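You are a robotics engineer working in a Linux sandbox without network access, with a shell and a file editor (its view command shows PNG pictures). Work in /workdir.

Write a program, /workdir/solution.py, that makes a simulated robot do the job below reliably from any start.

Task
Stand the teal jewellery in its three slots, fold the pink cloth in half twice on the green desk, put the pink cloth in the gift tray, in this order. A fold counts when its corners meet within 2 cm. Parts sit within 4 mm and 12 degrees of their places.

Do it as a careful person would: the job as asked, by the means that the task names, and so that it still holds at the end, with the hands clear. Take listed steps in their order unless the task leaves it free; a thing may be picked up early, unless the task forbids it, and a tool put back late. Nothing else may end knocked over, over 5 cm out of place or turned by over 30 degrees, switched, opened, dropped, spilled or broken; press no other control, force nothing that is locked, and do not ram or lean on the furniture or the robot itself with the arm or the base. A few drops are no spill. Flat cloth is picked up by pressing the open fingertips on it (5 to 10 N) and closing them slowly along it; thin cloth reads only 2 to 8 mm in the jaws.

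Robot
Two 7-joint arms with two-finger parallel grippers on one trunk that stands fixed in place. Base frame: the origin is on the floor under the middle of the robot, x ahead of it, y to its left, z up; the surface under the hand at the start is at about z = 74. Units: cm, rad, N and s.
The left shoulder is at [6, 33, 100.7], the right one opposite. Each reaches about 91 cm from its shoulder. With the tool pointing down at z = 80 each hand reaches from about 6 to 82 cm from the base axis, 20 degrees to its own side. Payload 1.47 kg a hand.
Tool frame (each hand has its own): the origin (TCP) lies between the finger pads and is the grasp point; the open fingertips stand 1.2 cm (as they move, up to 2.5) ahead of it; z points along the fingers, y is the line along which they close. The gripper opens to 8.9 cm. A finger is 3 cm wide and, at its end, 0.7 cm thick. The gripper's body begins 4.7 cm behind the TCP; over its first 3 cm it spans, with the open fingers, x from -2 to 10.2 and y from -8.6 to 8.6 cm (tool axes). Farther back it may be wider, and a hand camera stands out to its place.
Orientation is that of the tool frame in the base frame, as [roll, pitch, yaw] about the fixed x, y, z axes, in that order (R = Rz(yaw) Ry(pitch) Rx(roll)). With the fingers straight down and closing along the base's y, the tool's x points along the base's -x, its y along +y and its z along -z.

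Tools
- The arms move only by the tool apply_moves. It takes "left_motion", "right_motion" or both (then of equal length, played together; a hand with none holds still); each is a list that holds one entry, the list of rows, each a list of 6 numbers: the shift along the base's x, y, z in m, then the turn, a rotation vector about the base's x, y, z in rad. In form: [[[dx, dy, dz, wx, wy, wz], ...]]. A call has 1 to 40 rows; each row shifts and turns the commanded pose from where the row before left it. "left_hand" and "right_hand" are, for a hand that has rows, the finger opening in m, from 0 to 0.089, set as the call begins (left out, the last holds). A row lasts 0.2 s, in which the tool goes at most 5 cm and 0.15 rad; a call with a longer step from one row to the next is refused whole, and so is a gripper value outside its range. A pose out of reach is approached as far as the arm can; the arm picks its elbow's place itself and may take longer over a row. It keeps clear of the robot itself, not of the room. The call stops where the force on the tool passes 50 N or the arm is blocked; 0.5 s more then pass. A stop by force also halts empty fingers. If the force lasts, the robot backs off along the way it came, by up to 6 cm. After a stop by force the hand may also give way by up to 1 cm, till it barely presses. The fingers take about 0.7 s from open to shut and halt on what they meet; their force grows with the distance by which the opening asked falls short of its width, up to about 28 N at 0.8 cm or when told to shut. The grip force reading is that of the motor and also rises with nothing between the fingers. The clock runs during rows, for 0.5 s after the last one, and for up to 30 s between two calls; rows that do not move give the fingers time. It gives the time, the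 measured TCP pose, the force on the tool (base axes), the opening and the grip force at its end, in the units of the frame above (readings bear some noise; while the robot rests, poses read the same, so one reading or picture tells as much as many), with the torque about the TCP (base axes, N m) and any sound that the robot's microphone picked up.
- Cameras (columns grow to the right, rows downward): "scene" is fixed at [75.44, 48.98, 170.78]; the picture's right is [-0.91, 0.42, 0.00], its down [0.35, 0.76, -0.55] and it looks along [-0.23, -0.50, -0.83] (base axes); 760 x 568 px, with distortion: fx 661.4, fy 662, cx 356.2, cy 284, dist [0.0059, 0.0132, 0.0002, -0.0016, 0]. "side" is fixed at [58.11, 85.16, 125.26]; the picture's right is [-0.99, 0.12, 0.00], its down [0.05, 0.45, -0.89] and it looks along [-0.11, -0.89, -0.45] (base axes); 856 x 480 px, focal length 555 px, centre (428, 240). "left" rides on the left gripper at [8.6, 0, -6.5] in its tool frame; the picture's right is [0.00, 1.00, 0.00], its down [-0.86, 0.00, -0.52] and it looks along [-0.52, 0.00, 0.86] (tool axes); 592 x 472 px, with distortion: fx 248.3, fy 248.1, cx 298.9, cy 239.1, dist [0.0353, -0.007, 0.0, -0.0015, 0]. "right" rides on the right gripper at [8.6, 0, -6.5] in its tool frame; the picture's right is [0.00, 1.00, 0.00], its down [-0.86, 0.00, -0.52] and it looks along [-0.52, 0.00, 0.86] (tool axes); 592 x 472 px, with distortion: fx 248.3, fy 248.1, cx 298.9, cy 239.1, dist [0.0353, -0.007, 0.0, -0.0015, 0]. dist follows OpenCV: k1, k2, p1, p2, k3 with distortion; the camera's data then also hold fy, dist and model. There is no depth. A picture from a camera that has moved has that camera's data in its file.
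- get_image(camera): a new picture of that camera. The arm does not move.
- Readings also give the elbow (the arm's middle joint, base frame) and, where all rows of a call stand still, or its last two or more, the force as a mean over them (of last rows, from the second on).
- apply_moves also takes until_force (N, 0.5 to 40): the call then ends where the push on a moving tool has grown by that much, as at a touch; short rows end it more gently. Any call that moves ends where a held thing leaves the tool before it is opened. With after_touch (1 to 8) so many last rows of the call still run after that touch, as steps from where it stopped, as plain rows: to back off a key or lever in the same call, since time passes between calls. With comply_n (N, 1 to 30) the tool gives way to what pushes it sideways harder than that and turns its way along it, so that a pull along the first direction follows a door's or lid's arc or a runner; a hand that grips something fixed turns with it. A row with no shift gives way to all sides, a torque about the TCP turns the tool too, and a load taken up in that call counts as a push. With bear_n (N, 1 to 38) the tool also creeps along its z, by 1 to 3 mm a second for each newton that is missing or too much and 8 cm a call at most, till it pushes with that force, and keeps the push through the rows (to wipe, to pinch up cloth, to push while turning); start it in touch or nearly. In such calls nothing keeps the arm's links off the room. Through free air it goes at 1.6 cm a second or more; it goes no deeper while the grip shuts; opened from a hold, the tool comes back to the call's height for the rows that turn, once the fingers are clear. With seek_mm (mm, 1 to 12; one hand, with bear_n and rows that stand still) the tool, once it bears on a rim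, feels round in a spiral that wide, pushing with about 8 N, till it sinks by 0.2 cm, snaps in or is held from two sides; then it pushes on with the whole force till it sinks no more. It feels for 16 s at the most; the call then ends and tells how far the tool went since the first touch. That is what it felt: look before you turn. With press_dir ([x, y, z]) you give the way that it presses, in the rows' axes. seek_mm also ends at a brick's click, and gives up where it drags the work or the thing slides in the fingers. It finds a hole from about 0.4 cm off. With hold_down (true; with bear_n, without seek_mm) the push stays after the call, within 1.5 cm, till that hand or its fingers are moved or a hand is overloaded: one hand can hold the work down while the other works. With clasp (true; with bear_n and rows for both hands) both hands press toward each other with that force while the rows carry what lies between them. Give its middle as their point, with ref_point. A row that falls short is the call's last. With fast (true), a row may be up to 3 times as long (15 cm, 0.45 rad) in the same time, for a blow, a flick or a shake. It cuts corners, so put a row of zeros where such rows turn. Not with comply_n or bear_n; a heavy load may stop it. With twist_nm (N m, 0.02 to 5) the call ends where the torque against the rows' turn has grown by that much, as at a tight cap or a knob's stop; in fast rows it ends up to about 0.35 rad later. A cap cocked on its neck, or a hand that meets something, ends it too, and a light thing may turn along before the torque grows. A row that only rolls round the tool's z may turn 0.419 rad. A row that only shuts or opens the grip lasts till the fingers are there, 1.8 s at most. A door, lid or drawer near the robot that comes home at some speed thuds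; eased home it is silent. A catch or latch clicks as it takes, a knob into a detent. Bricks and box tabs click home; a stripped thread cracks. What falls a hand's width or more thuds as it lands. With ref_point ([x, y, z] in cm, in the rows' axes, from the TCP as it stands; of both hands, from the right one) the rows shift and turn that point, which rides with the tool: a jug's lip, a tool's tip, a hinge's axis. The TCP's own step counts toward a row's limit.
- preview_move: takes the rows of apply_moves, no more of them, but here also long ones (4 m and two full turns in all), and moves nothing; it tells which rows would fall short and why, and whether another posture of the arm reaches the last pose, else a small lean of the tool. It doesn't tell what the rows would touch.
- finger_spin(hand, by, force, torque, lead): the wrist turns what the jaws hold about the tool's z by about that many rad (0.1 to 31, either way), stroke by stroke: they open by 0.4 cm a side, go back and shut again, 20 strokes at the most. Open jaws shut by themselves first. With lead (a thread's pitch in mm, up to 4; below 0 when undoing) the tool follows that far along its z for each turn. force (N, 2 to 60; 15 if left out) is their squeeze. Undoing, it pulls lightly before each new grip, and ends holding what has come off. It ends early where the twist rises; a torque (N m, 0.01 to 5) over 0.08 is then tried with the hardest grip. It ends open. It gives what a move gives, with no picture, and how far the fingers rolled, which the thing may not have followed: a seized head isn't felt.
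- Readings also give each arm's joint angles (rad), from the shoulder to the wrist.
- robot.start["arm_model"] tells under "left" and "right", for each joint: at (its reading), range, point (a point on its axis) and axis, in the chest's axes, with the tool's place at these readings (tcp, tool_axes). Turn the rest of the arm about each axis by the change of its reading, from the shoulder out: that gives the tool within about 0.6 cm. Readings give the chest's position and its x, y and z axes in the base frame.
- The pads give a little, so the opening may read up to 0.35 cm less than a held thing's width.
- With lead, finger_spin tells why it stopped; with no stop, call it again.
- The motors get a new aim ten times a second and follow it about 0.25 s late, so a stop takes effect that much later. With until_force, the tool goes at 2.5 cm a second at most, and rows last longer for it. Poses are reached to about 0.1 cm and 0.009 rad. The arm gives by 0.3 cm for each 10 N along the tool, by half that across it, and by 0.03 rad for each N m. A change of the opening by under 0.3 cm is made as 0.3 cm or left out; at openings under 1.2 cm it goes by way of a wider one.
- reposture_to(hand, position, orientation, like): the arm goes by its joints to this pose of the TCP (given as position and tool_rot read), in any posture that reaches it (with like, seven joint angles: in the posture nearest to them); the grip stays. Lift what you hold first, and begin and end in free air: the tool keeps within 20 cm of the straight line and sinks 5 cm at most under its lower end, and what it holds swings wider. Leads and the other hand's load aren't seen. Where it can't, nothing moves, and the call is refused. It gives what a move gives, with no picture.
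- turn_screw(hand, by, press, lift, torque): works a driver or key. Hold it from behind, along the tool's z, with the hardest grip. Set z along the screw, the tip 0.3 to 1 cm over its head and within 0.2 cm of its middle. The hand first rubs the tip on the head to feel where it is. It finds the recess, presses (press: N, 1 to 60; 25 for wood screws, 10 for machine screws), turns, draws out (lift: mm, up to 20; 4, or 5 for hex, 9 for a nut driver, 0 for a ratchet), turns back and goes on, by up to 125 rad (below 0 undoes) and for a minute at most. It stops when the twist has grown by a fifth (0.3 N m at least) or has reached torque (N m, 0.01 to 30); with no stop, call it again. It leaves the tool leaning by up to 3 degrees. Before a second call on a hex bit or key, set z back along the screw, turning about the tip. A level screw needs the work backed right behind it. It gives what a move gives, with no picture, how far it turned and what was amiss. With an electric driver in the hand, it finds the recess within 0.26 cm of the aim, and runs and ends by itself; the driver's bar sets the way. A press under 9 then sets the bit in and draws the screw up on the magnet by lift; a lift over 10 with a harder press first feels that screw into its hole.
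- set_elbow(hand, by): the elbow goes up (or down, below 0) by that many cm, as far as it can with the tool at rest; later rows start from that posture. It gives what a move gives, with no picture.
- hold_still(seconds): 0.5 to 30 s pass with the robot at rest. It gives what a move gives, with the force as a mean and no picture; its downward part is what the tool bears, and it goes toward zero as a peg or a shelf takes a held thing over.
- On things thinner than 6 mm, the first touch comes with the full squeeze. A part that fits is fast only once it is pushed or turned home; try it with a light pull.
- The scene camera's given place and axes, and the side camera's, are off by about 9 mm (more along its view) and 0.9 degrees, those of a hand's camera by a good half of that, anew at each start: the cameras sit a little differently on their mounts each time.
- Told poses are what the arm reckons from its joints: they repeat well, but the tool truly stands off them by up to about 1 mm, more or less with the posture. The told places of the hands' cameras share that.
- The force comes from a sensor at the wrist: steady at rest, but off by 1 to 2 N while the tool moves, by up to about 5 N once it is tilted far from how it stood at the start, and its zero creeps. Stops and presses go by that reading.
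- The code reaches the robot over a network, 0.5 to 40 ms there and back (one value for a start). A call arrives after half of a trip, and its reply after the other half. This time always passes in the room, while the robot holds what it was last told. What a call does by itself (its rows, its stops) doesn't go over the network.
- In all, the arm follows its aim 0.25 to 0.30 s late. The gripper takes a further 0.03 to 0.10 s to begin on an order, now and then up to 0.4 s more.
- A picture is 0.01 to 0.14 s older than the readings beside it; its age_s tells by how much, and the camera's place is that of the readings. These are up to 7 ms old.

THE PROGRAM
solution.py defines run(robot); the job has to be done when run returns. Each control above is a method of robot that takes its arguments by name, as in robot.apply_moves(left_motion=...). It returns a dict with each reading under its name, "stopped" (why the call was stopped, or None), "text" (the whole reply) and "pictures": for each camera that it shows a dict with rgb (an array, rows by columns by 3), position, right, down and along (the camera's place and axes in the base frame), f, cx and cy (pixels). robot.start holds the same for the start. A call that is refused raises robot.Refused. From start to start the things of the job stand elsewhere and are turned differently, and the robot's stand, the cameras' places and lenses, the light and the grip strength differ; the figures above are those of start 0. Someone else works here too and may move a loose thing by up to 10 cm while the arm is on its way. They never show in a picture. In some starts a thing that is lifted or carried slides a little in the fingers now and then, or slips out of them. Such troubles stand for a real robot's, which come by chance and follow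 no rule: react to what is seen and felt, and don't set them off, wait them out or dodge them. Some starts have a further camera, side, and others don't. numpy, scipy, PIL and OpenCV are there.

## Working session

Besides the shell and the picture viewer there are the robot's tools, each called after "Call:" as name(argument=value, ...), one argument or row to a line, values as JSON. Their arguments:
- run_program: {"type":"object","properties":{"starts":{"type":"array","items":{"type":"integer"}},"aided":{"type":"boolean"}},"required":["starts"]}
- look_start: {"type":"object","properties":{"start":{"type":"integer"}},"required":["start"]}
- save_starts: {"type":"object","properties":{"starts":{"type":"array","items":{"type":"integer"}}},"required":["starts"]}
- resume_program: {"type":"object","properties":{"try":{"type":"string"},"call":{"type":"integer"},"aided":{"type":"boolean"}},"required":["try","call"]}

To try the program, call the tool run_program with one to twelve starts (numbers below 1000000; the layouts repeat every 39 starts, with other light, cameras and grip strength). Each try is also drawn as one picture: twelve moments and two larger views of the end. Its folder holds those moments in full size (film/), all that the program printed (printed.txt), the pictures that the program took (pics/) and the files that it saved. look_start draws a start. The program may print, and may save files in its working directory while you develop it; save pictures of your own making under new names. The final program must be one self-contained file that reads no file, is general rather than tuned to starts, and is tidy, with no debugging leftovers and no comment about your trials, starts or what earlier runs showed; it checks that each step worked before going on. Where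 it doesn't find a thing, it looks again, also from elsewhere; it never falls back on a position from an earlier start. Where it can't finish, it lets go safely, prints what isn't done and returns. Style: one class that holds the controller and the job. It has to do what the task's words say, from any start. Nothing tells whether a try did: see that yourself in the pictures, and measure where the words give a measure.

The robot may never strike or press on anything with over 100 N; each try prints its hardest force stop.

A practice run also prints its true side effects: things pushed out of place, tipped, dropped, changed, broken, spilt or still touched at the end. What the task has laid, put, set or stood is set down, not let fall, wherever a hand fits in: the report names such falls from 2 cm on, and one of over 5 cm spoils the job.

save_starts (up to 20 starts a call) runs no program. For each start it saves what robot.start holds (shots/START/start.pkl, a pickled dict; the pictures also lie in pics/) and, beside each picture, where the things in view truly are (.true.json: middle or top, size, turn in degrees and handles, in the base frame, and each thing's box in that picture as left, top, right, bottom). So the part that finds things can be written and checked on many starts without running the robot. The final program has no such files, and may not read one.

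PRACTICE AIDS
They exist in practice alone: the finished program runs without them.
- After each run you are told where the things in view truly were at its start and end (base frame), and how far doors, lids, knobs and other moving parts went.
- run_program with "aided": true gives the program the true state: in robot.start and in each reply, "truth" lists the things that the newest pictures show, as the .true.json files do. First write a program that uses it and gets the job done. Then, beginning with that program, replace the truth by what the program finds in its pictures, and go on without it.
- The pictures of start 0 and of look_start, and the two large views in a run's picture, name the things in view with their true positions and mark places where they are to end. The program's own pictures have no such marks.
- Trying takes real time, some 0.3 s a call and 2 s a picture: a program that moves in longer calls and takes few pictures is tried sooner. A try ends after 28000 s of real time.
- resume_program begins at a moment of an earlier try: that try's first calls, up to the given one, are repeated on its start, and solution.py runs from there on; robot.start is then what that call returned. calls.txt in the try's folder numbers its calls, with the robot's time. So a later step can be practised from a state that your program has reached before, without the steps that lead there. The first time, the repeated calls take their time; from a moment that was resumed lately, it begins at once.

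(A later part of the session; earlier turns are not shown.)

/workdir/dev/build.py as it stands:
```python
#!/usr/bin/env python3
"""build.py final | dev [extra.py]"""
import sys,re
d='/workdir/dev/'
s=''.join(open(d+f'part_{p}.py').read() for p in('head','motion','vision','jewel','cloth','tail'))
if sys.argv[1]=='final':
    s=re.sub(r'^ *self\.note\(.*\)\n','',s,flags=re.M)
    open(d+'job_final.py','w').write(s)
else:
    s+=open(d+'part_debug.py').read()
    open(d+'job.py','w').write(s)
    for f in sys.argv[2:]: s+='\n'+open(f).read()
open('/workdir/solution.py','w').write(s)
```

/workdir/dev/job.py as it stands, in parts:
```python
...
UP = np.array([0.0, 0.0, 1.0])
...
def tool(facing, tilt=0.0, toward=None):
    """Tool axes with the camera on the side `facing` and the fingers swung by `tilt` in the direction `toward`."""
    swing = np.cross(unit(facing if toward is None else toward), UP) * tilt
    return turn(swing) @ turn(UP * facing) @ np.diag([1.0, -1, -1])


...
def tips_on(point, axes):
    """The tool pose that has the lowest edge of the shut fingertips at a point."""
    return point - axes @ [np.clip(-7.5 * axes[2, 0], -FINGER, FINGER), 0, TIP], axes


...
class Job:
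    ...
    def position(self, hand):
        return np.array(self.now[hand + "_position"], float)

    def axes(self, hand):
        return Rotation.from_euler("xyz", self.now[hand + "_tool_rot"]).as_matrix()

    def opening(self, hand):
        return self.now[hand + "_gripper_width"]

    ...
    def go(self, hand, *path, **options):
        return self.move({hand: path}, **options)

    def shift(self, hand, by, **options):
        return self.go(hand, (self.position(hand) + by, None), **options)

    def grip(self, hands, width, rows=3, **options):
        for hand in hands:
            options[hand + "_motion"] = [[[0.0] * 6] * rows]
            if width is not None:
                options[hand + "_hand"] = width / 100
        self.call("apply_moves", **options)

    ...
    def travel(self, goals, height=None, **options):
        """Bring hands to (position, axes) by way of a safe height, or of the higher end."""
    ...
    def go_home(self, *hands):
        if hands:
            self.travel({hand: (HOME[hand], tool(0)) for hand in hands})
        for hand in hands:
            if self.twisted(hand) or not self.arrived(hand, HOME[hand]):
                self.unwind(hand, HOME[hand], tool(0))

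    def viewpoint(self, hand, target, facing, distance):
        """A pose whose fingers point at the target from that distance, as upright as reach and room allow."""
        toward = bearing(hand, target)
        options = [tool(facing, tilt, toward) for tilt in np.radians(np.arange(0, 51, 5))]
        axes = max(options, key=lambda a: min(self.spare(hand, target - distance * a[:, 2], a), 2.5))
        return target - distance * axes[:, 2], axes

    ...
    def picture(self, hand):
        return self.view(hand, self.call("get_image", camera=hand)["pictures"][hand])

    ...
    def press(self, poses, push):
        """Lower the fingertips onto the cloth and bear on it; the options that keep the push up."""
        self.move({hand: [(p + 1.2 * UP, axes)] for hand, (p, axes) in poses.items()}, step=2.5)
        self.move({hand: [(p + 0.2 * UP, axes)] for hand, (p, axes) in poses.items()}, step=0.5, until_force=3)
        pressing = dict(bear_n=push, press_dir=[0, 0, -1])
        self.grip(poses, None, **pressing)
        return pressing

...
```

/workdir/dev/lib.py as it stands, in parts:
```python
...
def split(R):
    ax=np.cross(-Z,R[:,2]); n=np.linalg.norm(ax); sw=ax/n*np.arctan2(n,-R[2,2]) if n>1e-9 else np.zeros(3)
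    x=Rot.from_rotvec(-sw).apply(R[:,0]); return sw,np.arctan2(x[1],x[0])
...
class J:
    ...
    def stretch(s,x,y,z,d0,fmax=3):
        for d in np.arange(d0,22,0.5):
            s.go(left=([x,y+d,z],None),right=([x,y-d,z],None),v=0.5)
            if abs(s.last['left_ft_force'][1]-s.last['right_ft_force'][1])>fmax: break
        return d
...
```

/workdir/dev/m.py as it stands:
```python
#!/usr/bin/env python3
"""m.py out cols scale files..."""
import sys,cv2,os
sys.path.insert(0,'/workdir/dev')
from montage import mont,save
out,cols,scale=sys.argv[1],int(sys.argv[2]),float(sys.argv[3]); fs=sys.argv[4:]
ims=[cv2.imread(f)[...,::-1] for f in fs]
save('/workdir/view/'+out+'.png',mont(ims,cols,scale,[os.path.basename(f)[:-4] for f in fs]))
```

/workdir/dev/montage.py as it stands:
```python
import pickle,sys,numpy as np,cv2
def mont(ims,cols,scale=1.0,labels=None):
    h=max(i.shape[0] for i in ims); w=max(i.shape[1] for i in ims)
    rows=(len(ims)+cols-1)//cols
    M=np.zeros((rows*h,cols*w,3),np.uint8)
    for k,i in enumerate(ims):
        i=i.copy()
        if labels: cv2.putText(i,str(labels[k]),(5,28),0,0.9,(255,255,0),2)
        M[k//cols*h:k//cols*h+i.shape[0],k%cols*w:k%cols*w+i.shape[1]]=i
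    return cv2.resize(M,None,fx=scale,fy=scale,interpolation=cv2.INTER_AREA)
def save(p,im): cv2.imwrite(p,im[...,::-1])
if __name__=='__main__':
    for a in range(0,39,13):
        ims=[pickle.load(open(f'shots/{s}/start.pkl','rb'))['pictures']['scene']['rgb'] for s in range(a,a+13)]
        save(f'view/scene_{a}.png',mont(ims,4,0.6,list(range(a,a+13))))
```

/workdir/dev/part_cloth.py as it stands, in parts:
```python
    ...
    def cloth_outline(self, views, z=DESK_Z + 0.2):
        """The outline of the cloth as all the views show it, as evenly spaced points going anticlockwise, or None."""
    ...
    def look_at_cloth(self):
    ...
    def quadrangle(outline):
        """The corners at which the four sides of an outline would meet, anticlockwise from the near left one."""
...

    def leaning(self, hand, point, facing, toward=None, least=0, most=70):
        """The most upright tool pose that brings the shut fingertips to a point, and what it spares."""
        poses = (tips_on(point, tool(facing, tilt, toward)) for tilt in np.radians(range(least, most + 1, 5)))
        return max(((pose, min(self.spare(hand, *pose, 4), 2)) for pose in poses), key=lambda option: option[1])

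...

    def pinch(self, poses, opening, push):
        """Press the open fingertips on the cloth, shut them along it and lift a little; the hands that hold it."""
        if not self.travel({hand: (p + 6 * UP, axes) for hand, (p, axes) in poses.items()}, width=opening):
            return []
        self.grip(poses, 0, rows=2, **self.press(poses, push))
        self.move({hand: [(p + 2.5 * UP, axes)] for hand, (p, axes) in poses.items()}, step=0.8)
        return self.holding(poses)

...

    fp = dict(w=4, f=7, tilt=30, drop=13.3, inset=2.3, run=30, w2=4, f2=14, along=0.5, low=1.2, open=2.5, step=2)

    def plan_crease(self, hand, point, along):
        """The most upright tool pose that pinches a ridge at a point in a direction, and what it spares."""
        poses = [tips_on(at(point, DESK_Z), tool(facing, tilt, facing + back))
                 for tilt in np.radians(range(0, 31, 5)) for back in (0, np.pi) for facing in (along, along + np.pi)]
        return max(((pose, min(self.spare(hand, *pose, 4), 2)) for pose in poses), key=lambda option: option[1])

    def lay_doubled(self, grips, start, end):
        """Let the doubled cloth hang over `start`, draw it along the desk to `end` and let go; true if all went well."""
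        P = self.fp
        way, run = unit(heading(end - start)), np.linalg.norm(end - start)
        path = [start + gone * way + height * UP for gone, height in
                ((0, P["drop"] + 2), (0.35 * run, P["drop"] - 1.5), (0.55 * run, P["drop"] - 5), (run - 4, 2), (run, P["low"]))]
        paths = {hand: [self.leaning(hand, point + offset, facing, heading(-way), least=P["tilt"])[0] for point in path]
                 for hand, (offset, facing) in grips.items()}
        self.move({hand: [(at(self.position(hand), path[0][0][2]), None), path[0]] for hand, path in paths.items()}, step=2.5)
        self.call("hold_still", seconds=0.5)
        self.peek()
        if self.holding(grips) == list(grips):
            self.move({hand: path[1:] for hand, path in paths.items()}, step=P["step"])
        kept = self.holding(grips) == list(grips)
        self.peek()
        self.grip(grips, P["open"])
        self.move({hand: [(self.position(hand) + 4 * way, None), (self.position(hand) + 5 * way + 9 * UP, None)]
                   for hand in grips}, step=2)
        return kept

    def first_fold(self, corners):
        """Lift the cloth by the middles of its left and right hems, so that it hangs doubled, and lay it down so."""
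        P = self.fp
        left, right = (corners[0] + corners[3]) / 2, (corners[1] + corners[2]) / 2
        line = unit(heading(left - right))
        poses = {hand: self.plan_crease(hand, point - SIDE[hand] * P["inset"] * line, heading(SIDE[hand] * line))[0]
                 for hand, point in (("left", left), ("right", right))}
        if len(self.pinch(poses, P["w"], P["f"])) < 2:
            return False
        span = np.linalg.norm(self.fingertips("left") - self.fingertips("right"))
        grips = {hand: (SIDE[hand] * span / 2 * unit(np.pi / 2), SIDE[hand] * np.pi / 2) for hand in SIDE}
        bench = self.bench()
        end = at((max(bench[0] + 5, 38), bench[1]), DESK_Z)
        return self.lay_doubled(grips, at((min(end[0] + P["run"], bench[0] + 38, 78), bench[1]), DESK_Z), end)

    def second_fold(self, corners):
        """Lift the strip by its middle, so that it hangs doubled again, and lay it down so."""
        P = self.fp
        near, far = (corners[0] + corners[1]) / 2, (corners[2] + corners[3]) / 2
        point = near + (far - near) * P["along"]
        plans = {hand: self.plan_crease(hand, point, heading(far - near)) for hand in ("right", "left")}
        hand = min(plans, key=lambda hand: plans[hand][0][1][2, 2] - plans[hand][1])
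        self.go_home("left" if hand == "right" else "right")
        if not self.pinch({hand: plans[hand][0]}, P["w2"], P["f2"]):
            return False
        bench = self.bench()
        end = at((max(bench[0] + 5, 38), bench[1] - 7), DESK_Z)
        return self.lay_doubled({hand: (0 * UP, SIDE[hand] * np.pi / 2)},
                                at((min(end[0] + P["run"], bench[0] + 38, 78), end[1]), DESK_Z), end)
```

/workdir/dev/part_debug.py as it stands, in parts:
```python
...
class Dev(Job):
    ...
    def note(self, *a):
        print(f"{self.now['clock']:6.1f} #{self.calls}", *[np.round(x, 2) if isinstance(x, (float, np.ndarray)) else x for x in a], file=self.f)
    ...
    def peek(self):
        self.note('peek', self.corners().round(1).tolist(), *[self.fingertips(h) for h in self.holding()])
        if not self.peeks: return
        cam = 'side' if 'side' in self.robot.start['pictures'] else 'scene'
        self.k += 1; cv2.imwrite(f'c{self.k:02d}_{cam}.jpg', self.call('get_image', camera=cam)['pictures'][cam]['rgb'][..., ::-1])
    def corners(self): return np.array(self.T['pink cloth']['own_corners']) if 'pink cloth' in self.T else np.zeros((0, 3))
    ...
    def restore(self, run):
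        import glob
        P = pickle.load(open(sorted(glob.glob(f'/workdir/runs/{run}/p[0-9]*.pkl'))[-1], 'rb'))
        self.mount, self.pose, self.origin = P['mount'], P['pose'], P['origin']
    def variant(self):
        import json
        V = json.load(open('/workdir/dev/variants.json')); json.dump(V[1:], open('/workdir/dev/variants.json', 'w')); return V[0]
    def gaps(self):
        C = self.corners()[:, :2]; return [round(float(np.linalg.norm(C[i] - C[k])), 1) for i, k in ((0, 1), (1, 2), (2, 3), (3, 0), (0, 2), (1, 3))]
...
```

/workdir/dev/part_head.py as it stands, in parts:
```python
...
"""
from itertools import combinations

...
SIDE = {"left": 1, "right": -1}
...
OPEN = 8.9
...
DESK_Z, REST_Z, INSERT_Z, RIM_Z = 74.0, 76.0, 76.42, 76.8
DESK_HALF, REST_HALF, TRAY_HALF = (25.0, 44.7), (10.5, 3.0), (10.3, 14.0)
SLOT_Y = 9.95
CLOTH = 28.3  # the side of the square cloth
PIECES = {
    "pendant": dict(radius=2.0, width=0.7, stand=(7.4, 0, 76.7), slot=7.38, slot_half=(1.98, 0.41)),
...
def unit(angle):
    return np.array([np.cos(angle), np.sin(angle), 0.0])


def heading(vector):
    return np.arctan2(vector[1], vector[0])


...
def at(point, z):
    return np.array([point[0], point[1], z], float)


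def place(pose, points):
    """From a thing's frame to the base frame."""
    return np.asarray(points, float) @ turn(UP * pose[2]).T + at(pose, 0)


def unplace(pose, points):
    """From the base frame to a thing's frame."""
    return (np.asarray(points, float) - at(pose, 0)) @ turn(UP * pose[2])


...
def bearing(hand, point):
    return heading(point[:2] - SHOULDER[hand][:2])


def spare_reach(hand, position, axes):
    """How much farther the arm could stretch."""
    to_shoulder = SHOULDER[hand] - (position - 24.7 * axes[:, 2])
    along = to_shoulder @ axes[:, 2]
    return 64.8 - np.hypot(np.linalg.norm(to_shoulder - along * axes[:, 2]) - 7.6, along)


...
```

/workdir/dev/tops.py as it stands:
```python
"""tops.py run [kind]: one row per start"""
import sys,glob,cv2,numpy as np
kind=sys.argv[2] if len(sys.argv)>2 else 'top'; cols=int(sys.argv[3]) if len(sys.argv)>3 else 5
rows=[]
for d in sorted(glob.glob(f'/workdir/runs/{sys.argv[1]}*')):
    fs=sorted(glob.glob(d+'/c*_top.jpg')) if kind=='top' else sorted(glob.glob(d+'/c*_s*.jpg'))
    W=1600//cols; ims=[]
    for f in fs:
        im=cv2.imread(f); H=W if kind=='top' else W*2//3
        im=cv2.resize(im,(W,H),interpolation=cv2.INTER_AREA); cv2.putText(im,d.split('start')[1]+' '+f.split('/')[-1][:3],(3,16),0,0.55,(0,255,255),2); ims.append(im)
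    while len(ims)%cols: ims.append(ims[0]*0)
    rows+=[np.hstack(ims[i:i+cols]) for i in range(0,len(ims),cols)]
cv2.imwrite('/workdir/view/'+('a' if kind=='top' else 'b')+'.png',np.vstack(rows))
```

```bash
cd /workdir; python3 dev/tops.py 028 top 4; python3 dev/tops.py 028 side 4; python3 -c "
import cv2,numpy as np
cv2.imwrite('view/a.png',np.vstack([cv2.imread('view/a.png'),cv2.imread('view/b.png')]))"; grep -v "pic " runs/028*/log.txt | cut -c1-170
```

```text
    125.4 #1 apply l n3 [ 40.02  34.67 104.02] F [ 0.3 -0.3  0.3] w 8.88 0.0 q [ 0.36 -1.   -0.36  2.75 -0.47  0.83  0.3 ] 
    125.4 #1 apply r n3 [ 40.05   6.76 104.05] F [ 0.3  0.  -0.2] w 8.88 0.1 q [ 0.81 -0.07  0.21  2.04 -0.57  0.94  1.32] 
 125.4 #3 TOP 1 0.99 [[44.2, 7.7, 75.9], [73.2, 8.1, 74.1], [73.1, 34.3, 74.1], [45.4, 35.0, 74.5]]
 125.4 #3 [[44.78 34.89 74.  ]
 [44.11  6.51 74.  ]
 [72.69  7.8  74.  ]
 [73.2  35.37 74.  ]]
    129.9 #4 apply l n16 [59.02 32.91 82.53] F [-0.1  0.2  0.1] w 4.0 0.1 q [ 0.34  0.4  -0.37  1.98  0.2   0.8   1.41] 
    129.9 #4 apply r n16 [58.47  9.4  82.44] F [-0.9  0.3 -0.2] w 3.96 0.1 q [ 0.66  0.87  0.02  1.17 -0.02  1.1   2.28] 
    130.8 #5 apply l n2 [58.92 32.86 77.62] F [-0.1  0.   0.2] w 4.0 0.0 q [ 0.32  0.5  -0.33  2.    0.25  0.68  1.37] 
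    130.8 #5 apply r n2 [58.45  9.46 77.78] F [0.2 0.2 0.6] w 3.96 0.1 q [ 0.67  0.94  0.02  1.19 -0.02  1.02  2.28] 
    132.0 #6 apply l n3 [58.94 32.83 76.77] F [0.  0.  0.2] w 4.0 0.0 q [ 0.33  0.52 -0.34  1.99  0.25  0.67  1.39] 
    132.0 #6 apply r n3 [58.44  9.53 76.65] F [-0.2  0.3 -0.2] w 3.96 0.0 q [ 0.67  0.95  0.02  1.19 -0.02  1.    2.29] 
    133.1 #7 apply l n3 [59.12 32.77 76.52] F [-1.8  0.4  8.7] w 4.07 1.9 q [ 0.33  0.53 -0.33  1.99  0.26  0.67  1.39] 
    133.1 #7 apply r n3 [58.56  9.61 76.54] F [-0.5 -0.7  7. ] w 4.0 0.5 q [ 0.67  0.96  0.01  1.18 -0.02  1.    2.29] 
    138.9 #8 apply l n2 [59.1  32.76 76.56] F [0.4 0.3 6.4] w 0.18 9.8 q [ 0.32  0.53 -0.33  1.99  0.26  0.66  1.38] 
    138.9 #8 apply r n2 [58.66  9.63 76.62] F [-0.2  0.1  6.9] w 0.18 28.3 q [ 0.67  0.96  0.01  1.18 -0.02  1.    2.29] 
    140.2 #9 apply l n4 [58.74 32.82 78.51] F [0.  0.2 0.1] w 0.18 9.2 q [ 0.33  0.48 -0.35  2.    0.24  0.71  1.4 ] 
    140.2 #9 apply r n4 [58.21  9.32 78.28] F [ 0.   0.6 -0.6] w 0.18 27.7 q [ 0.67  0.92  0.01  1.21 -0.01  1.02  2.29] 
 140.2 #9 PINCH ['left', 'right'] 0.18 0.18
    143.0 #10 apply l n11 [66.78 32.43 91.54] F [ 0.4 -0.3  0.1] w 0.18 10.1 q [ 0.36  0.26 -0.34  2.1   0.25  0.28  1.4 ] 
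    143.0 #10 apply r n11 [66.74  8.9  91.56] F [ 0.1  0.3 -0.1] w 0.18 27.6 q [ 0.81  0.72 -0.2   1.33 -0.3   0.71  2.44] 
 144.0 #11 peek [[65.8, 7.2, 76.2], [68.5, 6.6, 76.5], [68.8, 35.2, 77.1], [66.5, 34.0, 76.8]] [68.   32.42 89.35] [68.    8.9  89.35]
    148.9 #13 apply l n19 [38.74 32.46 77.76] F [ 0.3 -0.1  0.3] w 0.18 9.1 q [-0.45  0.06  0.52  3.11  0.12 -0.55  1.51]  left hand out of reach, approached as far as th
    148.9 #13 apply r n19 [38.13  8.93 77.64] F [ 0.3 -0.1 -0.3] w 0.18 27.5 q [ 1.8   0.56 -0.79  2.25 -0.34  0.25  3.02]  left hand out of reach, approached as far as t
 148.9 #13 peek [[52.3, 5.7, 74.1], [52.4, 6.3, 74.1], [52.4, 35.1, 74.1], [52.3, 34.1, 74.1]] [39.99 32.47 75.6 ] [39.39  8.93 75.48]
    150.3 #15 apply l n3 [38.85 32.4  77.72] F [ 0.2 -0.2  0.2] w 2.52 0.1 q [-0.45  0.06  0.52  3.1   0.13 -0.55  1.51] 
    150.3 #15 apply r n3 [38.12  8.95 77.63] F [ 0.3  0.  -0.3] w 2.48 0.1 q [ 1.8   0.56 -0.79  2.25 -0.34  0.25  3.03] 
    154.0 #16 apply l n7 [33.78 32.38 86.45] F [ 0.3 -0.6  0.4] w 2.52 0.1 q [ 1.61  1.11 -2.15  3.01 -1.62 -1.16  3.07]  left hand out of reach, approached as far as the
    154.0 #16 apply r n7 [33.02  8.97 86.58] F [ 0.  -0.4 -0.3] w 2.48 0.2 q [ 2.44  0.52 -1.33  2.33  0.04  0.47  2.74]  left hand out of reach, approached as far as the
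    155.3 #17 apply l n15 [33.84 32.47 86.46] F [ 0.2 -0.3  0.3] w 8.88 0.1 q [ 1.6   1.1  -2.14  3.01 -1.62 -1.16  3.06]  left hand out of reach, approached as far as th
    155.3 #17 apply r n15 [33.13  8.98 88.58] F [ 0.2 -0.1 -0.2] w 8.88 0.2 q [ 2.5   0.5  -1.4   2.31  0.02  0.53  2.73]  left hand out of reach, approached as far as th
    159.6 #18 repos l n0 [ 39.94  34.6  104.05] F [ 0.4 -0.2  0.5] w 8.88 0.2 q [-0.05 -0.94 -0.01  2.77  0.03  0.76 -0.07] 
    162.3 #19 repos r n0 [ 39.96   6.69 104.07] F [ 0.4  0.  -0.1] w 8.88 0.1 q [ 0.7  -0.08  0.32  2.05 -0.56  0.93  1.3 ] 
 162.3 #21 TOP 4 0.53 [[52.3, 5.7, 74.1], [52.4, 6.3, 74.1], [52.4, 35.1, 74.1], [52.3, 34.1, 74.1]]
 162.3 #21 [[38.53 35.29 74.  ]
 [37.89  6.12 74.  ]
 [52.8   5.92 74.  ]
 [53.05 35.06 74.  ]]
    164.6 #22 apply l n7 [ 33.97  40.05 103.97] F [-0.1  0.2  0.2] w 8.88 0.1 q [-0.1  -0.67 -0.11  2.41 -0.06  1.4  -0.18] 
    167.9 #23 apply r n8 [45.66 20.57 82.57] F [-0.2 -0.1 -0.2] w 4.03 0.0 q [ 0.73  0.86  0.32  1.22 -0.28  1.1   1.08] 
    169.1 #24 apply r n2 [45.52 20.57 77.73] F [ 0.   0.2 -0.2] w 4.03 0.0 q [ 0.74  0.92  0.3   1.25 -0.29  1.01  1.1 ] 
    170.2 #25 apply r n3 [45.56 20.6  76.71] F [-0.1  0.1 -0.2] w 4.03 0.0 q [ 0.74  0.94  0.3   1.25 -0.29  0.99  1.1 ] 
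    171.9 #26 apply r n3 [45.83 20.98 76.53] F [-0.2 -0.1 13. ] w 4.03 3.8 q [ 0.74  0.95  0.3   1.24 -0.29  0.98  1.1 ] 
    177.7 #27 apply r n2 [45.94 20.88 76.63] F [-0.1 -1.5 13.9] w 0.22 5.3 q [ 0.74  0.95  0.3   1.24 -0.29  0.98  1.1 ] 
    179.8 #28 apply r n4 [45.23 20.34 77.67] F [-0.1  0.1 -0.2] w 0.18 4.9 q [ 0.74  0.92  0.3   1.26 -0.28  1.02  1.09] 
 179.8 #28 PINCH ['right'] 0.18
    184.2 #29 apply r n19 [66.67 13.69 91.55] F [ 0.1  0.1 -0.3] w 0.18 4.2 q [ 0.84  0.85 -0.17  1.1  -0.29  0.82  2.48] 
 185.2 #30 peek [[58.7, 12.4, 74.1], [69.1, 7.6, 75.8], [69.5, 8.2, 75.9], [66.9, 23.8, 74.1]] [67.9  13.68 89.33]
    189.8 #32 apply r n19 [36.73 13.65 77.31] F [ 0.1 -0.1  0. ] w 0.18 4.0 q [ 1.81  0.66 -0.74  2.1  -0.21  0.34  2.99] 
 189.8 #32 peek [[48.3, 12.0, 74.1], [50.0, 5.5, 74.1], [50.6, 5.8, 74.1], [56.9, 22.7, 74.1]] [37.99 13.65 75.15]
    191.1 #34 apply r n3 [36.72 13.65 77.31] F [ 0.1 -0.1 -0.1] w 2.52 0.0 q [ 1.81  0.66 -0.74  2.1  -0.21  0.34  2.99] 
    193.1 #35 apply r n7 [31.75 13.67 86.36] F [ 0.2 -0.1 -0.2] w 2.52 0.1 q [ 2.33  0.61 -1.19  2.16  0.1   0.55  2.76] 
    196.7 #36 apply l n15 [ 40.01  34.65 104.06] F [ 0.3 -0.2  0.3] w 8.88 0.1 q [-0.05 -0.94 -0.02  2.77  0.02  0.75 -0.07] 
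    196.7 #36 apply r n15 [ 39.93   6.69 104.03] F [ 0.2 -0.2 -0.1] w 8.88 0.0 q [ 2.83  0.28 -1.91  2.07 -0.26  0.84  1.1 ] 
    199.9 #37 repos r n0 [ 40.03   6.64 103.99] F [ 0.1 -0.3 -0.2] w 8.88 0.0 q [ 0.72 -0.08  0.29  2.05 -0.57  0.93  1.31] 
 199.9 #39 TOP 7 0.32 [[48.3, 12.1, 74.1], [50.0, 5.5, 74.1], [50.6, 5.8, 74.1], [57.0, 22.7, 74.1]]
 199.9 #39 [[37.14 18.66 74.  ]
 [36.    6.76 74.  ]
 [49.69  5.58 74.  ]
 [57.89 24.95 74.  ]]
 199.9 #39 real 136.86
```

View /workdir/view/a.png

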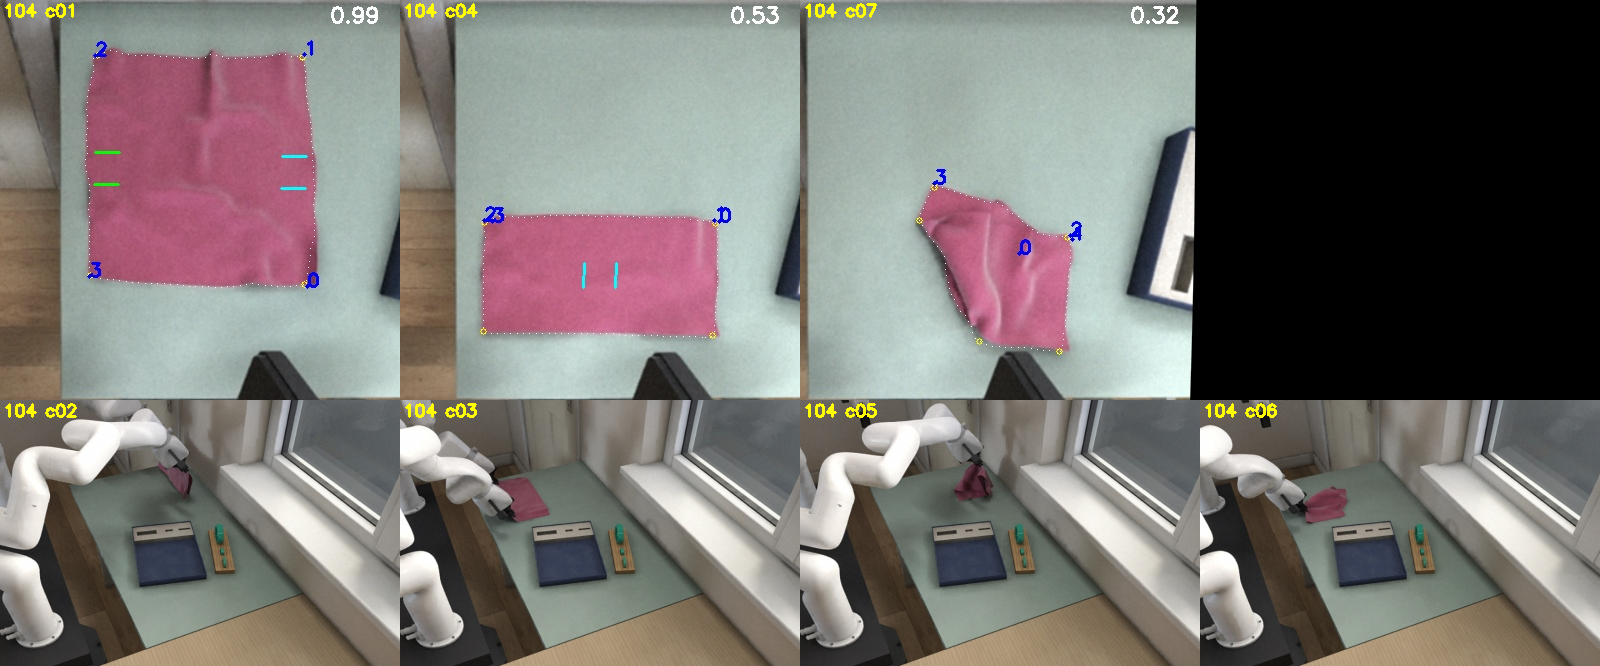

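```bash
cd /workdir; grep -h PINCH runs/019_start0/printed.txt runs/020_start0/printed.txt runs/021_start0/printed.txt; cat > dev/x4.py <<'E'
def MAIN(j):
    v=j.variant(); j.restore(v.pop('run')); j.picture('right'); j.go_home('left')
    for w,f,along,slow,tilt in v['tests']:
        j.travel({'right':(np.array([42,20,92.]),tool(0))}); j.picture('right')
        C=j.corners(); mid=C.mean(0); pt=np.array([mid[0]-14.4*(1-along),mid[1],74])
        P={'right':tips_on(pt,tool(0,np.radians(tilt)))}
        j.travel({h:(p+3*UP,R) for h,(p,R) in P.items()},width=w)
        k=j.press(P,f); z=j.position('right')[2]
        if slow:
            for o in np.arange(w-slow,1.1,-slow): j.grip(P,o,rows=1,**k)
        j.grip(P,0,rows=1,**k); D=j.corners()-C; r=j.opening('right'),j.now['right_gripper_force']
        j.shift('right',1.5*UP); j.picture('right'); D2=j.corners()-C
        print((w,f,along,slow,tilt),round(z,2),r,j.opening('right'),'top',D[[1,2],1],'bottom',D[[0,3],1],D2[[0,3],1])
        j.press(P,f); j.grip(P,w+0.3,rows=1,**k); j.shift('right',5*UP)
E
echo '[{"run":"028_start104","tests":[[4,25,0.5,0,0],[4,14,0.5,0.5,0],[7,14,0.5,0,0],[4,7,0.1,0,0],[4,14,0.9,0,0],[2.5,25,0.5,0,0],[4,14,0.5,0,25],[4,35,0.5,0,0]]}]' > dev/variants.json; python3 dev/build.py dev dev/x4.py
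```

```text
PINCH right [68.9  2.9] [69.03  3.51 76.94] 0.21 13.1
PINCH left [69.45 26.8 ] [69.64 26.2  76.86] 0.21 9.2
PINCH right [54.5 14.4] [54.77 14.62 76.66] 0.57 3.2
PINCH right [54.5 14.4] [54.84 14.48 76.64] 0.57 3.3
PINCH right [53.3, np.float64(-1.9499999999999986)] [53.6  -1.7  76.71] 0.23 27.9
```

Call:
resume_program(
  try="028_start104",
  call=91,
  aided=true,
)

```text
start 104: the program ran to its end; ended at 316 s after 119 calls; force stops 0; side effects: none; picture: runs/029_start104/film.png
truly, at the start (base frame, cm): blue gift tray middle [49.5, -17.7, 75.4], turned -14.0 degrees; teal resin bangle middle [37.5, 26.7, 78.2], turned 100.0 degrees; teal resin ring middle [38.8, 19.4, 76.5], turned 100.0 degrees; teal resin pendant middle [39.7, 14.2, 76.7], turned 100.0 degrees; pink cloth middle [61.8, 19.8, 75.6], its own corners [[64.3, 10.0, 74.1], [56.7, 16.1, 74.1], [64.7, 31.3, 74.1], [68.5, 28.9, 74.1]], 27% lying open; green desk top [54.9, -6.2, 74.0], turned -90.0 degrees; gift tray top [48.6, -21.3, 74.4], turned -14.0 degrees; jewellery rest middle [38.4, 21.5, 75.0], turned -80.0 degrees
truly, at the end (base frame, cm): blue gift tray middle [49.5, -17.7, 75.4], turned -14.0 degrees; teal resin bangle middle [67.7, -19.1, 78.2], turned 70.0 degrees; teal resin ring middle [65.1, -26.1, 76.5], turned 70.0 degrees; teal resin pendant middle [63.3, -31.1, 76.7], turned 70.0 degrees; pink cloth middle [47.1, 20.4, 74.5], its own corners [[50.6, 6.2, 74.1], [50.9, 8.4, 74.2], [57.0, 30.2, 74.1], [55.4, 32.6, 74.1]], 44% lying open; green desk top [54.9, -6.2, 74.0], turned -90.0 degrees; gift tray top [48.6, -21.3, 74.4], turned -14.0 degrees
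truly, parts that move: door lever turns from 0 (shut) to 40 (open) degrees: -0 at the start, -0 to -0 on the way, -0 at the end
(4, 25, 0.5, 0, 0) 76.56 (0.22, 27.9) 0.18 top [ 1.6 -0.7] bottom [ 1.6 -0.3] [ 1.2 -0.8]
(4, 14, 0.5, 0.5, 0) 76.55 (0.55, 5.9) 0.44 top [ 1.9 -0.8] bottom [ 1.8 -0.7] [ 1.5 -1.1]
(7, 14, 0.5, 0, 0) 75.98 (0.37, 9.0) 0.37 top [ 3.4 -2.5] bottom [ 3.2 -2.3] [ 2.3 -2.6]
(4, 7, 0.1, 0, 0) 76.57 (0.22, 4.8) 0.22 top [ 0.9 -0.5] bottom [ 1.  -0.5] [ 1.  -0.6]
(4, 14, 0.9, 0, 0) 76.59 (0.48, 7.5) 0.18 top [ 1.9 -1.4] bottom [ 1.9 -1.2] [ 1.1 -1.4]
(2.5, 25, 0.5, 0, 0) 76.66 (0.33, 21.6) 0.15 top [ 1.1 -0.3] bottom [0.9 0.3] [0.5 0. ]
(4, 14, 0.5, 0, 25) 76.96 (0.44, 6.5) 0.33 top [ 1.9 -0.6] bottom [ 1.8 -0.7] [ 1.7 -1.2]
(4, 35, 0.5, 0, 0) 76.57 (0.22, 27.4) 0.22 top [ 3.  -0.3] bottom [ 2.6 -0.4] [ 2.6 -0.6]
```

```bash
cd /workdir; head -3 runs/028_start104/calls.txt; sed -n '88,93p' runs/028_start104/calls.txt; python3 dev/m.py a 6 0.45 $(ls runs/029*/p0*.jpg)
```

```text
1 4.3 s reposture_to
2 4.3 s get_image
3 8.6 s reposture_to
88 159.6 s reposture_to
89 162.3 s reposture_to
90 162.3 s get_image
91 162.4 s get_image
92 164.6 s apply_moves
93 167.9 s apply_moves
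```

View /workdir/view/a.png

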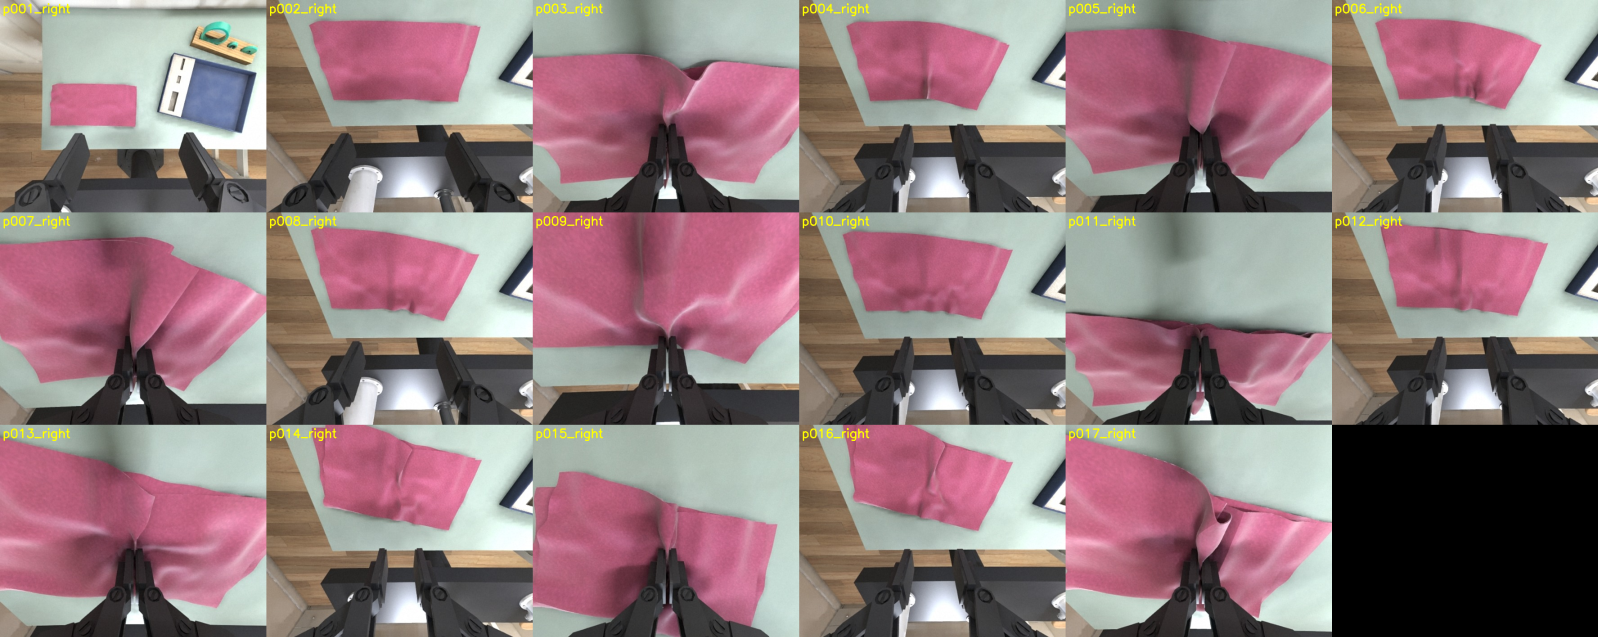

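```bash
cd /workdir; python3 - <<'E'
p='/workdir/dev/part_head.py'; s=open(p).read()
s=s.replace("CLOTH = 28.3","CLOTH = 29.0")
s=s.replace('''    """How much farther the arm could stretch."""''','''    """How much farther the arm could stretch or draw in."""''')
s=s.replace('''    return 64.8 - np.hypot(np.linalg.norm(to_shoulder - along * axes[:, 2]) - 7.6, along)''','''    stretch = np.hypot(np.linalg.norm(to_shoulder - along * axes[:, 2]) - 7.6, along)
    return min(64.8 - stretch, np.linalg.norm(to_shoulder) - 26)''')
s=s.replace("SLOT_Y = 9.95\n","SLOT_Y = 9.95\nCOMPARTMENT = (0, -3.7, 74.4)  # the middle of the tray's free floor\n")
open(p,'w').write(s)
p='/workdir/dev/part_cloth.py'; s=open(p).read()
s=s.replace('''    def leaning(self, hand, point, facing, toward=None, least=0, most=70):
        """The most upright tool pose that brings the shut fingertips to a point, and what it spares."""
        poses = (tips_on(point, tool(facing, tilt, toward)) for tilt in np.radians(range(least, most + 1, 5)))
''','''    def leaning(self, hand, point, facing, toward=None, wish=0, most=70):
        """The tool pose that brings the shut fingertips to a point, tilted as nearly as wished, and what it spares."""
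        tilts = sorted(range(0, most + 1, 5), key=lambda tilt: abs(tilt - wish))
        poses = (tips_on(point, tool(facing, tilt, toward)) for tilt in np.radians(tilts))
''')
s=s.replace("least=P[","wish=P[")
s=s.replace("def pinch(self, poses, opening, push):","def pinch(self, poses, opening, push, shut=0):").replace("self.grip(poses, 0, rows=2, **self.press(poses, push))","self.grip(poses, shut, rows=1, **self.press(poses, push))")
s=s.replace('''P["w2"], P["f2"]):''','''P["w2"], P["f2"], P["shut"]):''').replace("open=2.5, step=2)","open=2.5, step=2, shut=0.6, w3=4, f3=14, shut3=0.6, inset3=1.2, tilt3=0)")
s=s.replace("{hand: (0 * UP, SIDE[hand] * np.pi / 2)},","{hand: (0 * UP, -SIDE[hand] * np.pi / 2)},")
s+='''
    def put_in_tray(self, corners):
        """Lift the folded cloth by its last crease and draw it over the tray's side into the compartment."""
        P = self.fp
        near, far = (corners[0] + corners[1]) / 2, (corners[2] + corners[3]) / 2
        body, tray = heading(far - near), self.pose["tray"]
        middle, plans = place(tray, COMPARTMENT), []
        for facing, way in product((body - np.pi / 2, body + np.pi / 2), (tray[2], tray[2] + np.pi)):
            start = self.plan_crease("right", near + P["inset3"] * unit(body), [facing])
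            points = [middle + gone * unit(way) + height * UP for gone, height in
                      ((-14, 17.5), (-14, 13.8), (-8, 12.6), (-3, 8.6), (2, 3.6), (5.5, 1.2))]
            path = [self.leaning("right", point, facing + way + np.pi - body, bearing("right", point), P["tilt3"]) for point in points]
            poses, spares = zip(start, *path)
            plans.append((min(spares) - poses[-1][1][2, 2] - np.cos(way) / 10, poses, unit(way)))
        _, poses, way = max(plans, key=lambda plan: plan[0])
        self.go_home("left")
        if not self.pinch({"right": poses[0]}, P["w3"], P["f3"], P["shut3"]):
            return False
        self.go("right", (self.position("right") + 5 * unit(body) + 6 * UP, None),
                (at(self.position("right") + 7 * unit(body), DESK_Z + 27), None),
                (at(poses[1][0], DESK_Z + 27), poses[1][1]), *poses[1:3], step=2.5)
        self.peek()
        self.go("right", *poses[3:], step=1.5)
        self.peek()
        self.grip(["right"], 2)
        self.go("right", (self.position("right") + 1.5 * way, None), (self.position("right") + 1.5 * way + 9 * UP, None), step=1.5)
'''
s=s.replace('''    def plan_crease(self, hand, point, along):
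        """The most upright tool pose that pinches a ridge at a point in a direction, and what it spares."""''','''    def plan_crease(self, hand, point, facings):
        """The most upright tool pose that pinches a point with one of these facings, and what it spares."""''').replace("for facing in (along, along + np.pi)]","for facing in facings]")
s=s.replace("heading(SIDE[hand] * line))[0]","[heading(SIDE[hand] * line)])[0]").replace("point, heading(far - near)) for hand","point, [heading(far - near)]) for hand")
open(p,'w').write(s)
E
sed -i 's/^from itertools import combinations/from itertools import combinations, product/' dev/part_head.py
cat > dev/x3.py <<'E'
def MAIN(j):
    v=j.variant(); j.restore(v.pop('run')); steps=v.pop('steps'); j.fp.update(v); j.peeks=True; print(v)
    q=j.quadrangle(j.look_at_cloth()); j.note(q)
    for k in steps:
        {'1':j.first_fold,'2':j.second_fold,'3':j.put_in_tray}[k](q)
        if k=='3':
            t=place(j.pose['tray'],COMPARTMENT); j.travel({'right':j.viewpoint('right',t,bearing('right',t),24)},width=OPEN); j.cloth_outline([j.picture('right')],74.8)
            print(unplace(j.pose['tray'],j.corners()).round(1).tolist())
        else: q=j.quadrangle(j.look_at_cloth()); j.note(q)
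        print(k,j.gaps(),j.calls)
        if k=='2' and max(j.gaps())>4: break
E
echo '[{"run":"028_start104","steps":"23"},{"run":"028_start104","steps":"23","w2":6},{"run":"028_start104","steps":"23","w2":6,"shut":0,"shut3":0},{"run":"028_start104","steps":"23","w2":5,"f2":8,"along":0.65}]' > dev/variants.json; python3 dev/build.py dev dev/x3.py
cat > dev/rows.py <<'E'
"""rows.py runs...: one row per run: tops (not the first) and cropped side views"""
import sys,glob,cv2,numpy as np
rows=[]; W=228
for r in sys.argv[1:]:
  for d in sorted(glob.glob(f'/workdir/runs/{r}*')):
    ims=[]
    for f in sorted(glob.glob(d+'/c[0-9]*.jpg'))[1:]:
        im=cv2.imread(f); b,g,rr=[im[...,k].astype(float)+5 for k in range(3)]
        m=(np.log(rr/g)>0.3)&(np.log(rr/g)+2*np.log(b/g)>0.25); m=cv2.erode(m.astype(np.uint8),np.ones((3,3)))
        ys,xs=np.nonzero(m); cy,cx=(int(np.median(ys)),int(np.median(xs))) if len(ys) else (200,200)
        h=130 if 'top' in f else 75
        im=np.pad(im,((h,h),(h,h),(0,0)))[cy:cy+2*h,cx:cx+2*h]
        im=cv2.resize(im,(W,W),interpolation=cv2.INTER_AREA if 'top' in f else cv2.INTER_CUBIC); cv2.putText(im,d.split('/')[-1].replace('start','')+' '+f.split('/')[-1][:3],(3,14),0,0.45,(0,255,255),1); ims.append(im)
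    while len(ims)%7 or not ims: ims.append(np.zeros((W,W,3),np.uint8))
    rows+=[np.hstack(ims[i:i+7]) for i in range(0,len(ims),7)]
cv2.imwrite('/workdir/view/a.png',np.vstack(rows))
E
```

```text
(no output)
```

Call:
resume_program(
  try="028_start104",
  call=91,
  aided=true,
)

```text
start 104: the program ran to its end; ended at 193 s after 20 calls; force stops 0; side effects: none; picture: runs/030_start104/film.png
truly, at the start (base frame, cm): blue gift tray middle [49.5, -17.7, 75.4], turned -14.0 degrees; teal resin bangle middle [37.5, 26.7, 78.2], turned 100.0 degrees; teal resin ring middle [38.8, 19.4, 76.5], turned 100.0 degrees; teal resin pendant middle [39.7, 14.2, 76.7], turned 100.0 degrees; pink cloth middle [61.8, 19.8, 75.6], its own corners [[64.3, 10.0, 74.1], [56.7, 16.1, 74.1], [64.7, 31.3, 74.1], [68.5, 28.9, 74.1]], 27% lying open; green desk top [54.9, -6.2, 74.0], turned -90.0 degrees; gift tray top [48.6, -21.3, 74.4], turned -14.0 degrees; jewellery rest middle [38.4, 21.5, 75.0], turned -80.0 degrees
truly, at the end (base frame, cm): blue gift tray middle [49.5, -17.7, 75.4], turned -14.0 degrees; teal resin bangle middle [67.7, -19.1, 78.2], turned 70.0 degrees; teal resin ring middle [65.1, -26.1, 76.5], turned 70.0 degrees; teal resin pendant middle [63.3, -31.1, 76.7], turned 70.0 degrees; pink cloth middle [37.7, 17.8, 74.7], its own corners [[40.4, 6.5, 74.1], [42.6, 10.9, 74.7], [46.2, 21.0, 74.2], [46.7, 27.0, 74.1]], 32% lying open; green desk top [54.9, -6.2, 74.0], turned -90.0 degrees; gift tray top [48.6, -21.3, 74.4], turned -14.0 degrees
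{}
2 [4.9, 10.7, 6.0, 21.4, 15.6, 16.6] 20
```

Call:
resume_program(
  try="028_start104",
  call=91,
  aided=true,
)

```text
start 104: the program ran to its end; ended at 194 s after 20 calls; force stops 0; side effects: none; picture: runs/031_start104/film.png
truly, at the start (base frame, cm): blue gift tray middle [49.5, -17.7, 75.4], turned -14.0 degrees; teal resin bangle middle [37.5, 26.7, 78.2], turned 100.0 degrees; teal resin ring middle [38.8, 19.4, 76.5], turned 100.0 degrees; teal resin pendant middle [39.7, 14.2, 76.7], turned 100.0 degrees; pink cloth middle [61.8, 19.8, 75.6], its own corners [[64.3, 10.0, 74.1], [56.7, 16.1, 74.1], [64.7, 31.3, 74.1], [68.5, 28.9, 74.1]], 27% lying open; green desk top [54.9, -6.2, 74.0], turned -90.0 degrees; gift tray top [48.6, -21.3, 74.4], turned -14.0 degrees; jewellery rest middle [38.4, 21.5, 75.0], turned -80.0 degrees
truly, at the end (base frame, cm): blue gift tray middle [49.5, -17.7, 75.4], turned -14.0 degrees; teal resin bangle middle [67.7, -19.1, 78.2], turned 70.0 degrees; teal resin ring middle [65.1, -26.1, 76.5], turned 70.0 degrees; teal resin pendant middle [63.3, -31.1, 76.7], turned 70.0 degrees; pink cloth middle [46.3, 12.7, 74.7], its own corners [[59.1, 11.7, 74.1], [49.4, 21.4, 74.1], [50.7, 20.7, 74.1], [48.5, 10.3, 74.0]], 33% lying open; green desk top [54.9, -6.2, 74.0], turned -90.0 degrees; gift tray top [48.6, -21.3, 74.4], turned -14.0 degrees
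{'w2': 6}
2 [13.7, 1.5, 10.6, 10.7, 12.3, 11.1] 20
```

Call:
resume_program(
  try="028_start104",
  call=91,
  aided=true,
)

```text
start 104: the program ran to its end; ended at 228 s after 35 calls; force stops 0; side effects: none; picture: runs/032_start104/film.png
truly, at the start (base frame, cm): blue gift tray middle [49.5, -17.7, 75.4], turned -14.0 degrees; teal resin bangle middle [37.5, 26.7, 78.2], turned 100.0 degrees; teal resin ring middle [38.8, 19.4, 76.5], turned 100.0 degrees; teal resin pendant middle [39.7, 14.2, 76.7], turned 100.0 degrees; pink cloth middle [61.8, 19.8, 75.6], its own corners [[64.3, 10.0, 74.1], [56.7, 16.1, 74.1], [64.7, 31.3, 74.1], [68.5, 28.9, 74.1]], 27% lying open; green desk top [54.9, -6.2, 74.0], turned -90.0 degrees; gift tray top [48.6, -21.3, 74.4], turned -14.0 degrees; jewellery rest middle [38.4, 21.5, 75.0], turned -80.0 degrees
truly, at the end (base frame, cm): blue gift tray middle [49.5, -17.7, 75.4], turned -14.0 degrees; teal resin bangle middle [67.8, -18.9, 78.2], turned 70.0 degrees; teal resin ring middle [65.2, -26.0, 76.5], turned 70.0 degrees; teal resin pendant middle [63.2, -31.1, 76.7], turned 70.0 degrees; pink cloth middle [48.4, -22.4, 75.1], its own corners [[58.4, -22.1, 74.5], [56.4, -18.5, 74.5], [55.6, -14.9, 74.8], [58.0, -23.6, 74.5]], 29% lying open; green desk top [54.9, -6.2, 74.0], turned -90.0 degrees; gift tray top [48.6, -21.3, 74.4], turned -14.0 degrees; jewellery rest middle [65.9, -24.1, 75.0], turned -110.0 degrees
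{'w2': 6, 'shut': 0, 'shut3': 0}
2 [1.6, 0.8, 2.4, 1.6, 1.8, 2.7] 20
[[9.7, -2.3, 74.5], [6.9, 0.7, 74.5], [5.2, 4.0, 74.8], [9.7, -3.9, 74.5]]
3 [4.1, 3.7, 9.0, 1.6, 7.7, 5.3] 35
```

Call:
resume_program(
  try="028_start104",
  call=91,
  aided=true,
)

```text
start 104: the program ran to its end; ended at 193 s after 20 calls; force stops 0; side effects: none; picture: runs/033_start104/film.png
truly, at the start (base frame, cm): blue gift tray middle [49.5, -17.7, 75.4], turned -14.0 degrees; teal resin bangle middle [37.5, 26.7, 78.2], turned 100.0 degrees; teal resin ring middle [38.8, 19.4, 76.5], turned 100.0 degrees; teal resin pendant middle [39.7, 14.2, 76.7], turned 100.0 degrees; pink cloth middle [61.8, 19.8, 75.6], its own corners [[64.3, 10.0, 74.1], [56.7, 16.1, 74.1], [64.7, 31.3, 74.1], [68.5, 28.9, 74.1]], 27% lying open; green desk top [54.9, -6.2, 74.0], turned -90.0 degrees; gift tray top [48.6, -21.3, 74.4], turned -14.0 degrees; jewellery rest middle [38.4, 21.5, 75.0], turned -80.0 degrees
truly, at the end (base frame, cm): blue gift tray middle [49.5, -17.7, 75.4], turned -14.0 degrees; teal resin bangle middle [67.7, -19.1, 78.2], turned 70.0 degrees; teal resin ring middle [65.1, -26.1, 76.5], turned 70.0 degrees; teal resin pendant middle [63.3, -31.1, 76.7], turned 70.0 degrees; pink cloth middle [46.9, 19.0, 74.5], its own corners [[53.8, 12.8, 74.1], [53.7, 12.9, 74.2], [53.3, 27.6, 74.2], [53.3, 27.1, 74.1]], 27% lying open; green desk top [54.9, -6.2, 74.0], turned -90.0 degrees; gift tray top [48.6, -21.3, 74.4], turned -14.0 degrees
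{'w2': 5, 'f2': 8, 'along': 0.65}
2 [0.1, 14.7, 0.5, 14.3, 14.8, 14.2] 20
```

```bash
cd /workdir; python3 dev/rows.py 030 031 032 033; grep -h "PINCH\|peek" runs/03[0-3]*/log.txt | cut -c1-170
```

```text
 176.8 #10 PINCH ['right'] 0.37
 180.0 #12 peek [[49.9, 8.3, 74.1], [50.9, 13.0, 74.6], [52.0, 24.5, 74.2], [50.7, 30.7, 74.1]] [47.55 19.69 89.02]
 185.6 #14 peek [[45.9, 7.2, 74.1], [47.7, 11.8, 74.7], [50.4, 22.7, 74.2], [50.1, 28.6, 74.1]] [37.98 13.69 75.1 ]
 176.9 #10 PINCH ['right'] 1.0
 182.3 #12 peek [[73.5, 14.5, 74.1], [71.9, 19.5, 77.7], [69.5, 19.4, 75.7], [60.9, 10.9, 74.1]] [68.07 13.61 89.31]
 186.7 #14 peek [[59.1, 11.7, 74.1], [49.4, 21.3, 74.1], [50.7, 20.7, 74.1], [48.5, 10.3, 74.1]] [38.02 13.66 75.16]
 180.3 #10 PINCH ['right'] 0.3
 185.7 #12 peek [[69.2, 19.9, 76.1], [70.0, 19.6, 77.5], [68.9, 19.7, 77.3], [69.5, 18.7, 75.9]] [68.02 13.63 89.34]
 190.1 #14 peek [[51.2, 20.1, 74.1], [49.7, 20.6, 74.1], [49.4, 19.9, 74.1], [51.3, 18.5, 74.1]] [38.04 13.63 75.13]
 208.9 #27 PINCH ['right'] 0.18
 216.1 #28 peek [[61.6, -25.1, 76.0], [65.3, -21.9, 76.0], [63.1, -19.3, 74.9], [60.3, -26.1, 75.8]] [ 62.33 -24.42  88.23]
 220.3 #30 peek [[58.4, -22.1, 74.5], [56.3, -18.6, 74.5], [55.6, -14.9, 74.8], [58.0, -23.6, 74.5]] [ 43.25 -19.63  75.6 ]
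 177.0 #10 PINCH ['right'] 0.48
 179.8 #12 peek [[53.8, 12.8, 74.1], [53.7, 12.9, 74.2], [53.3, 27.6, 74.2], [53.3, 27.1, 74.1]] [47.98 20.3  88.87]
 185.6 #14 peek [[53.8, 12.8, 74.1], [53.7, 12.9, 74.2], [53.3, 27.6, 74.2], [53.3, 27.1, 74.1]] [38.06 13.61 75.13]
```

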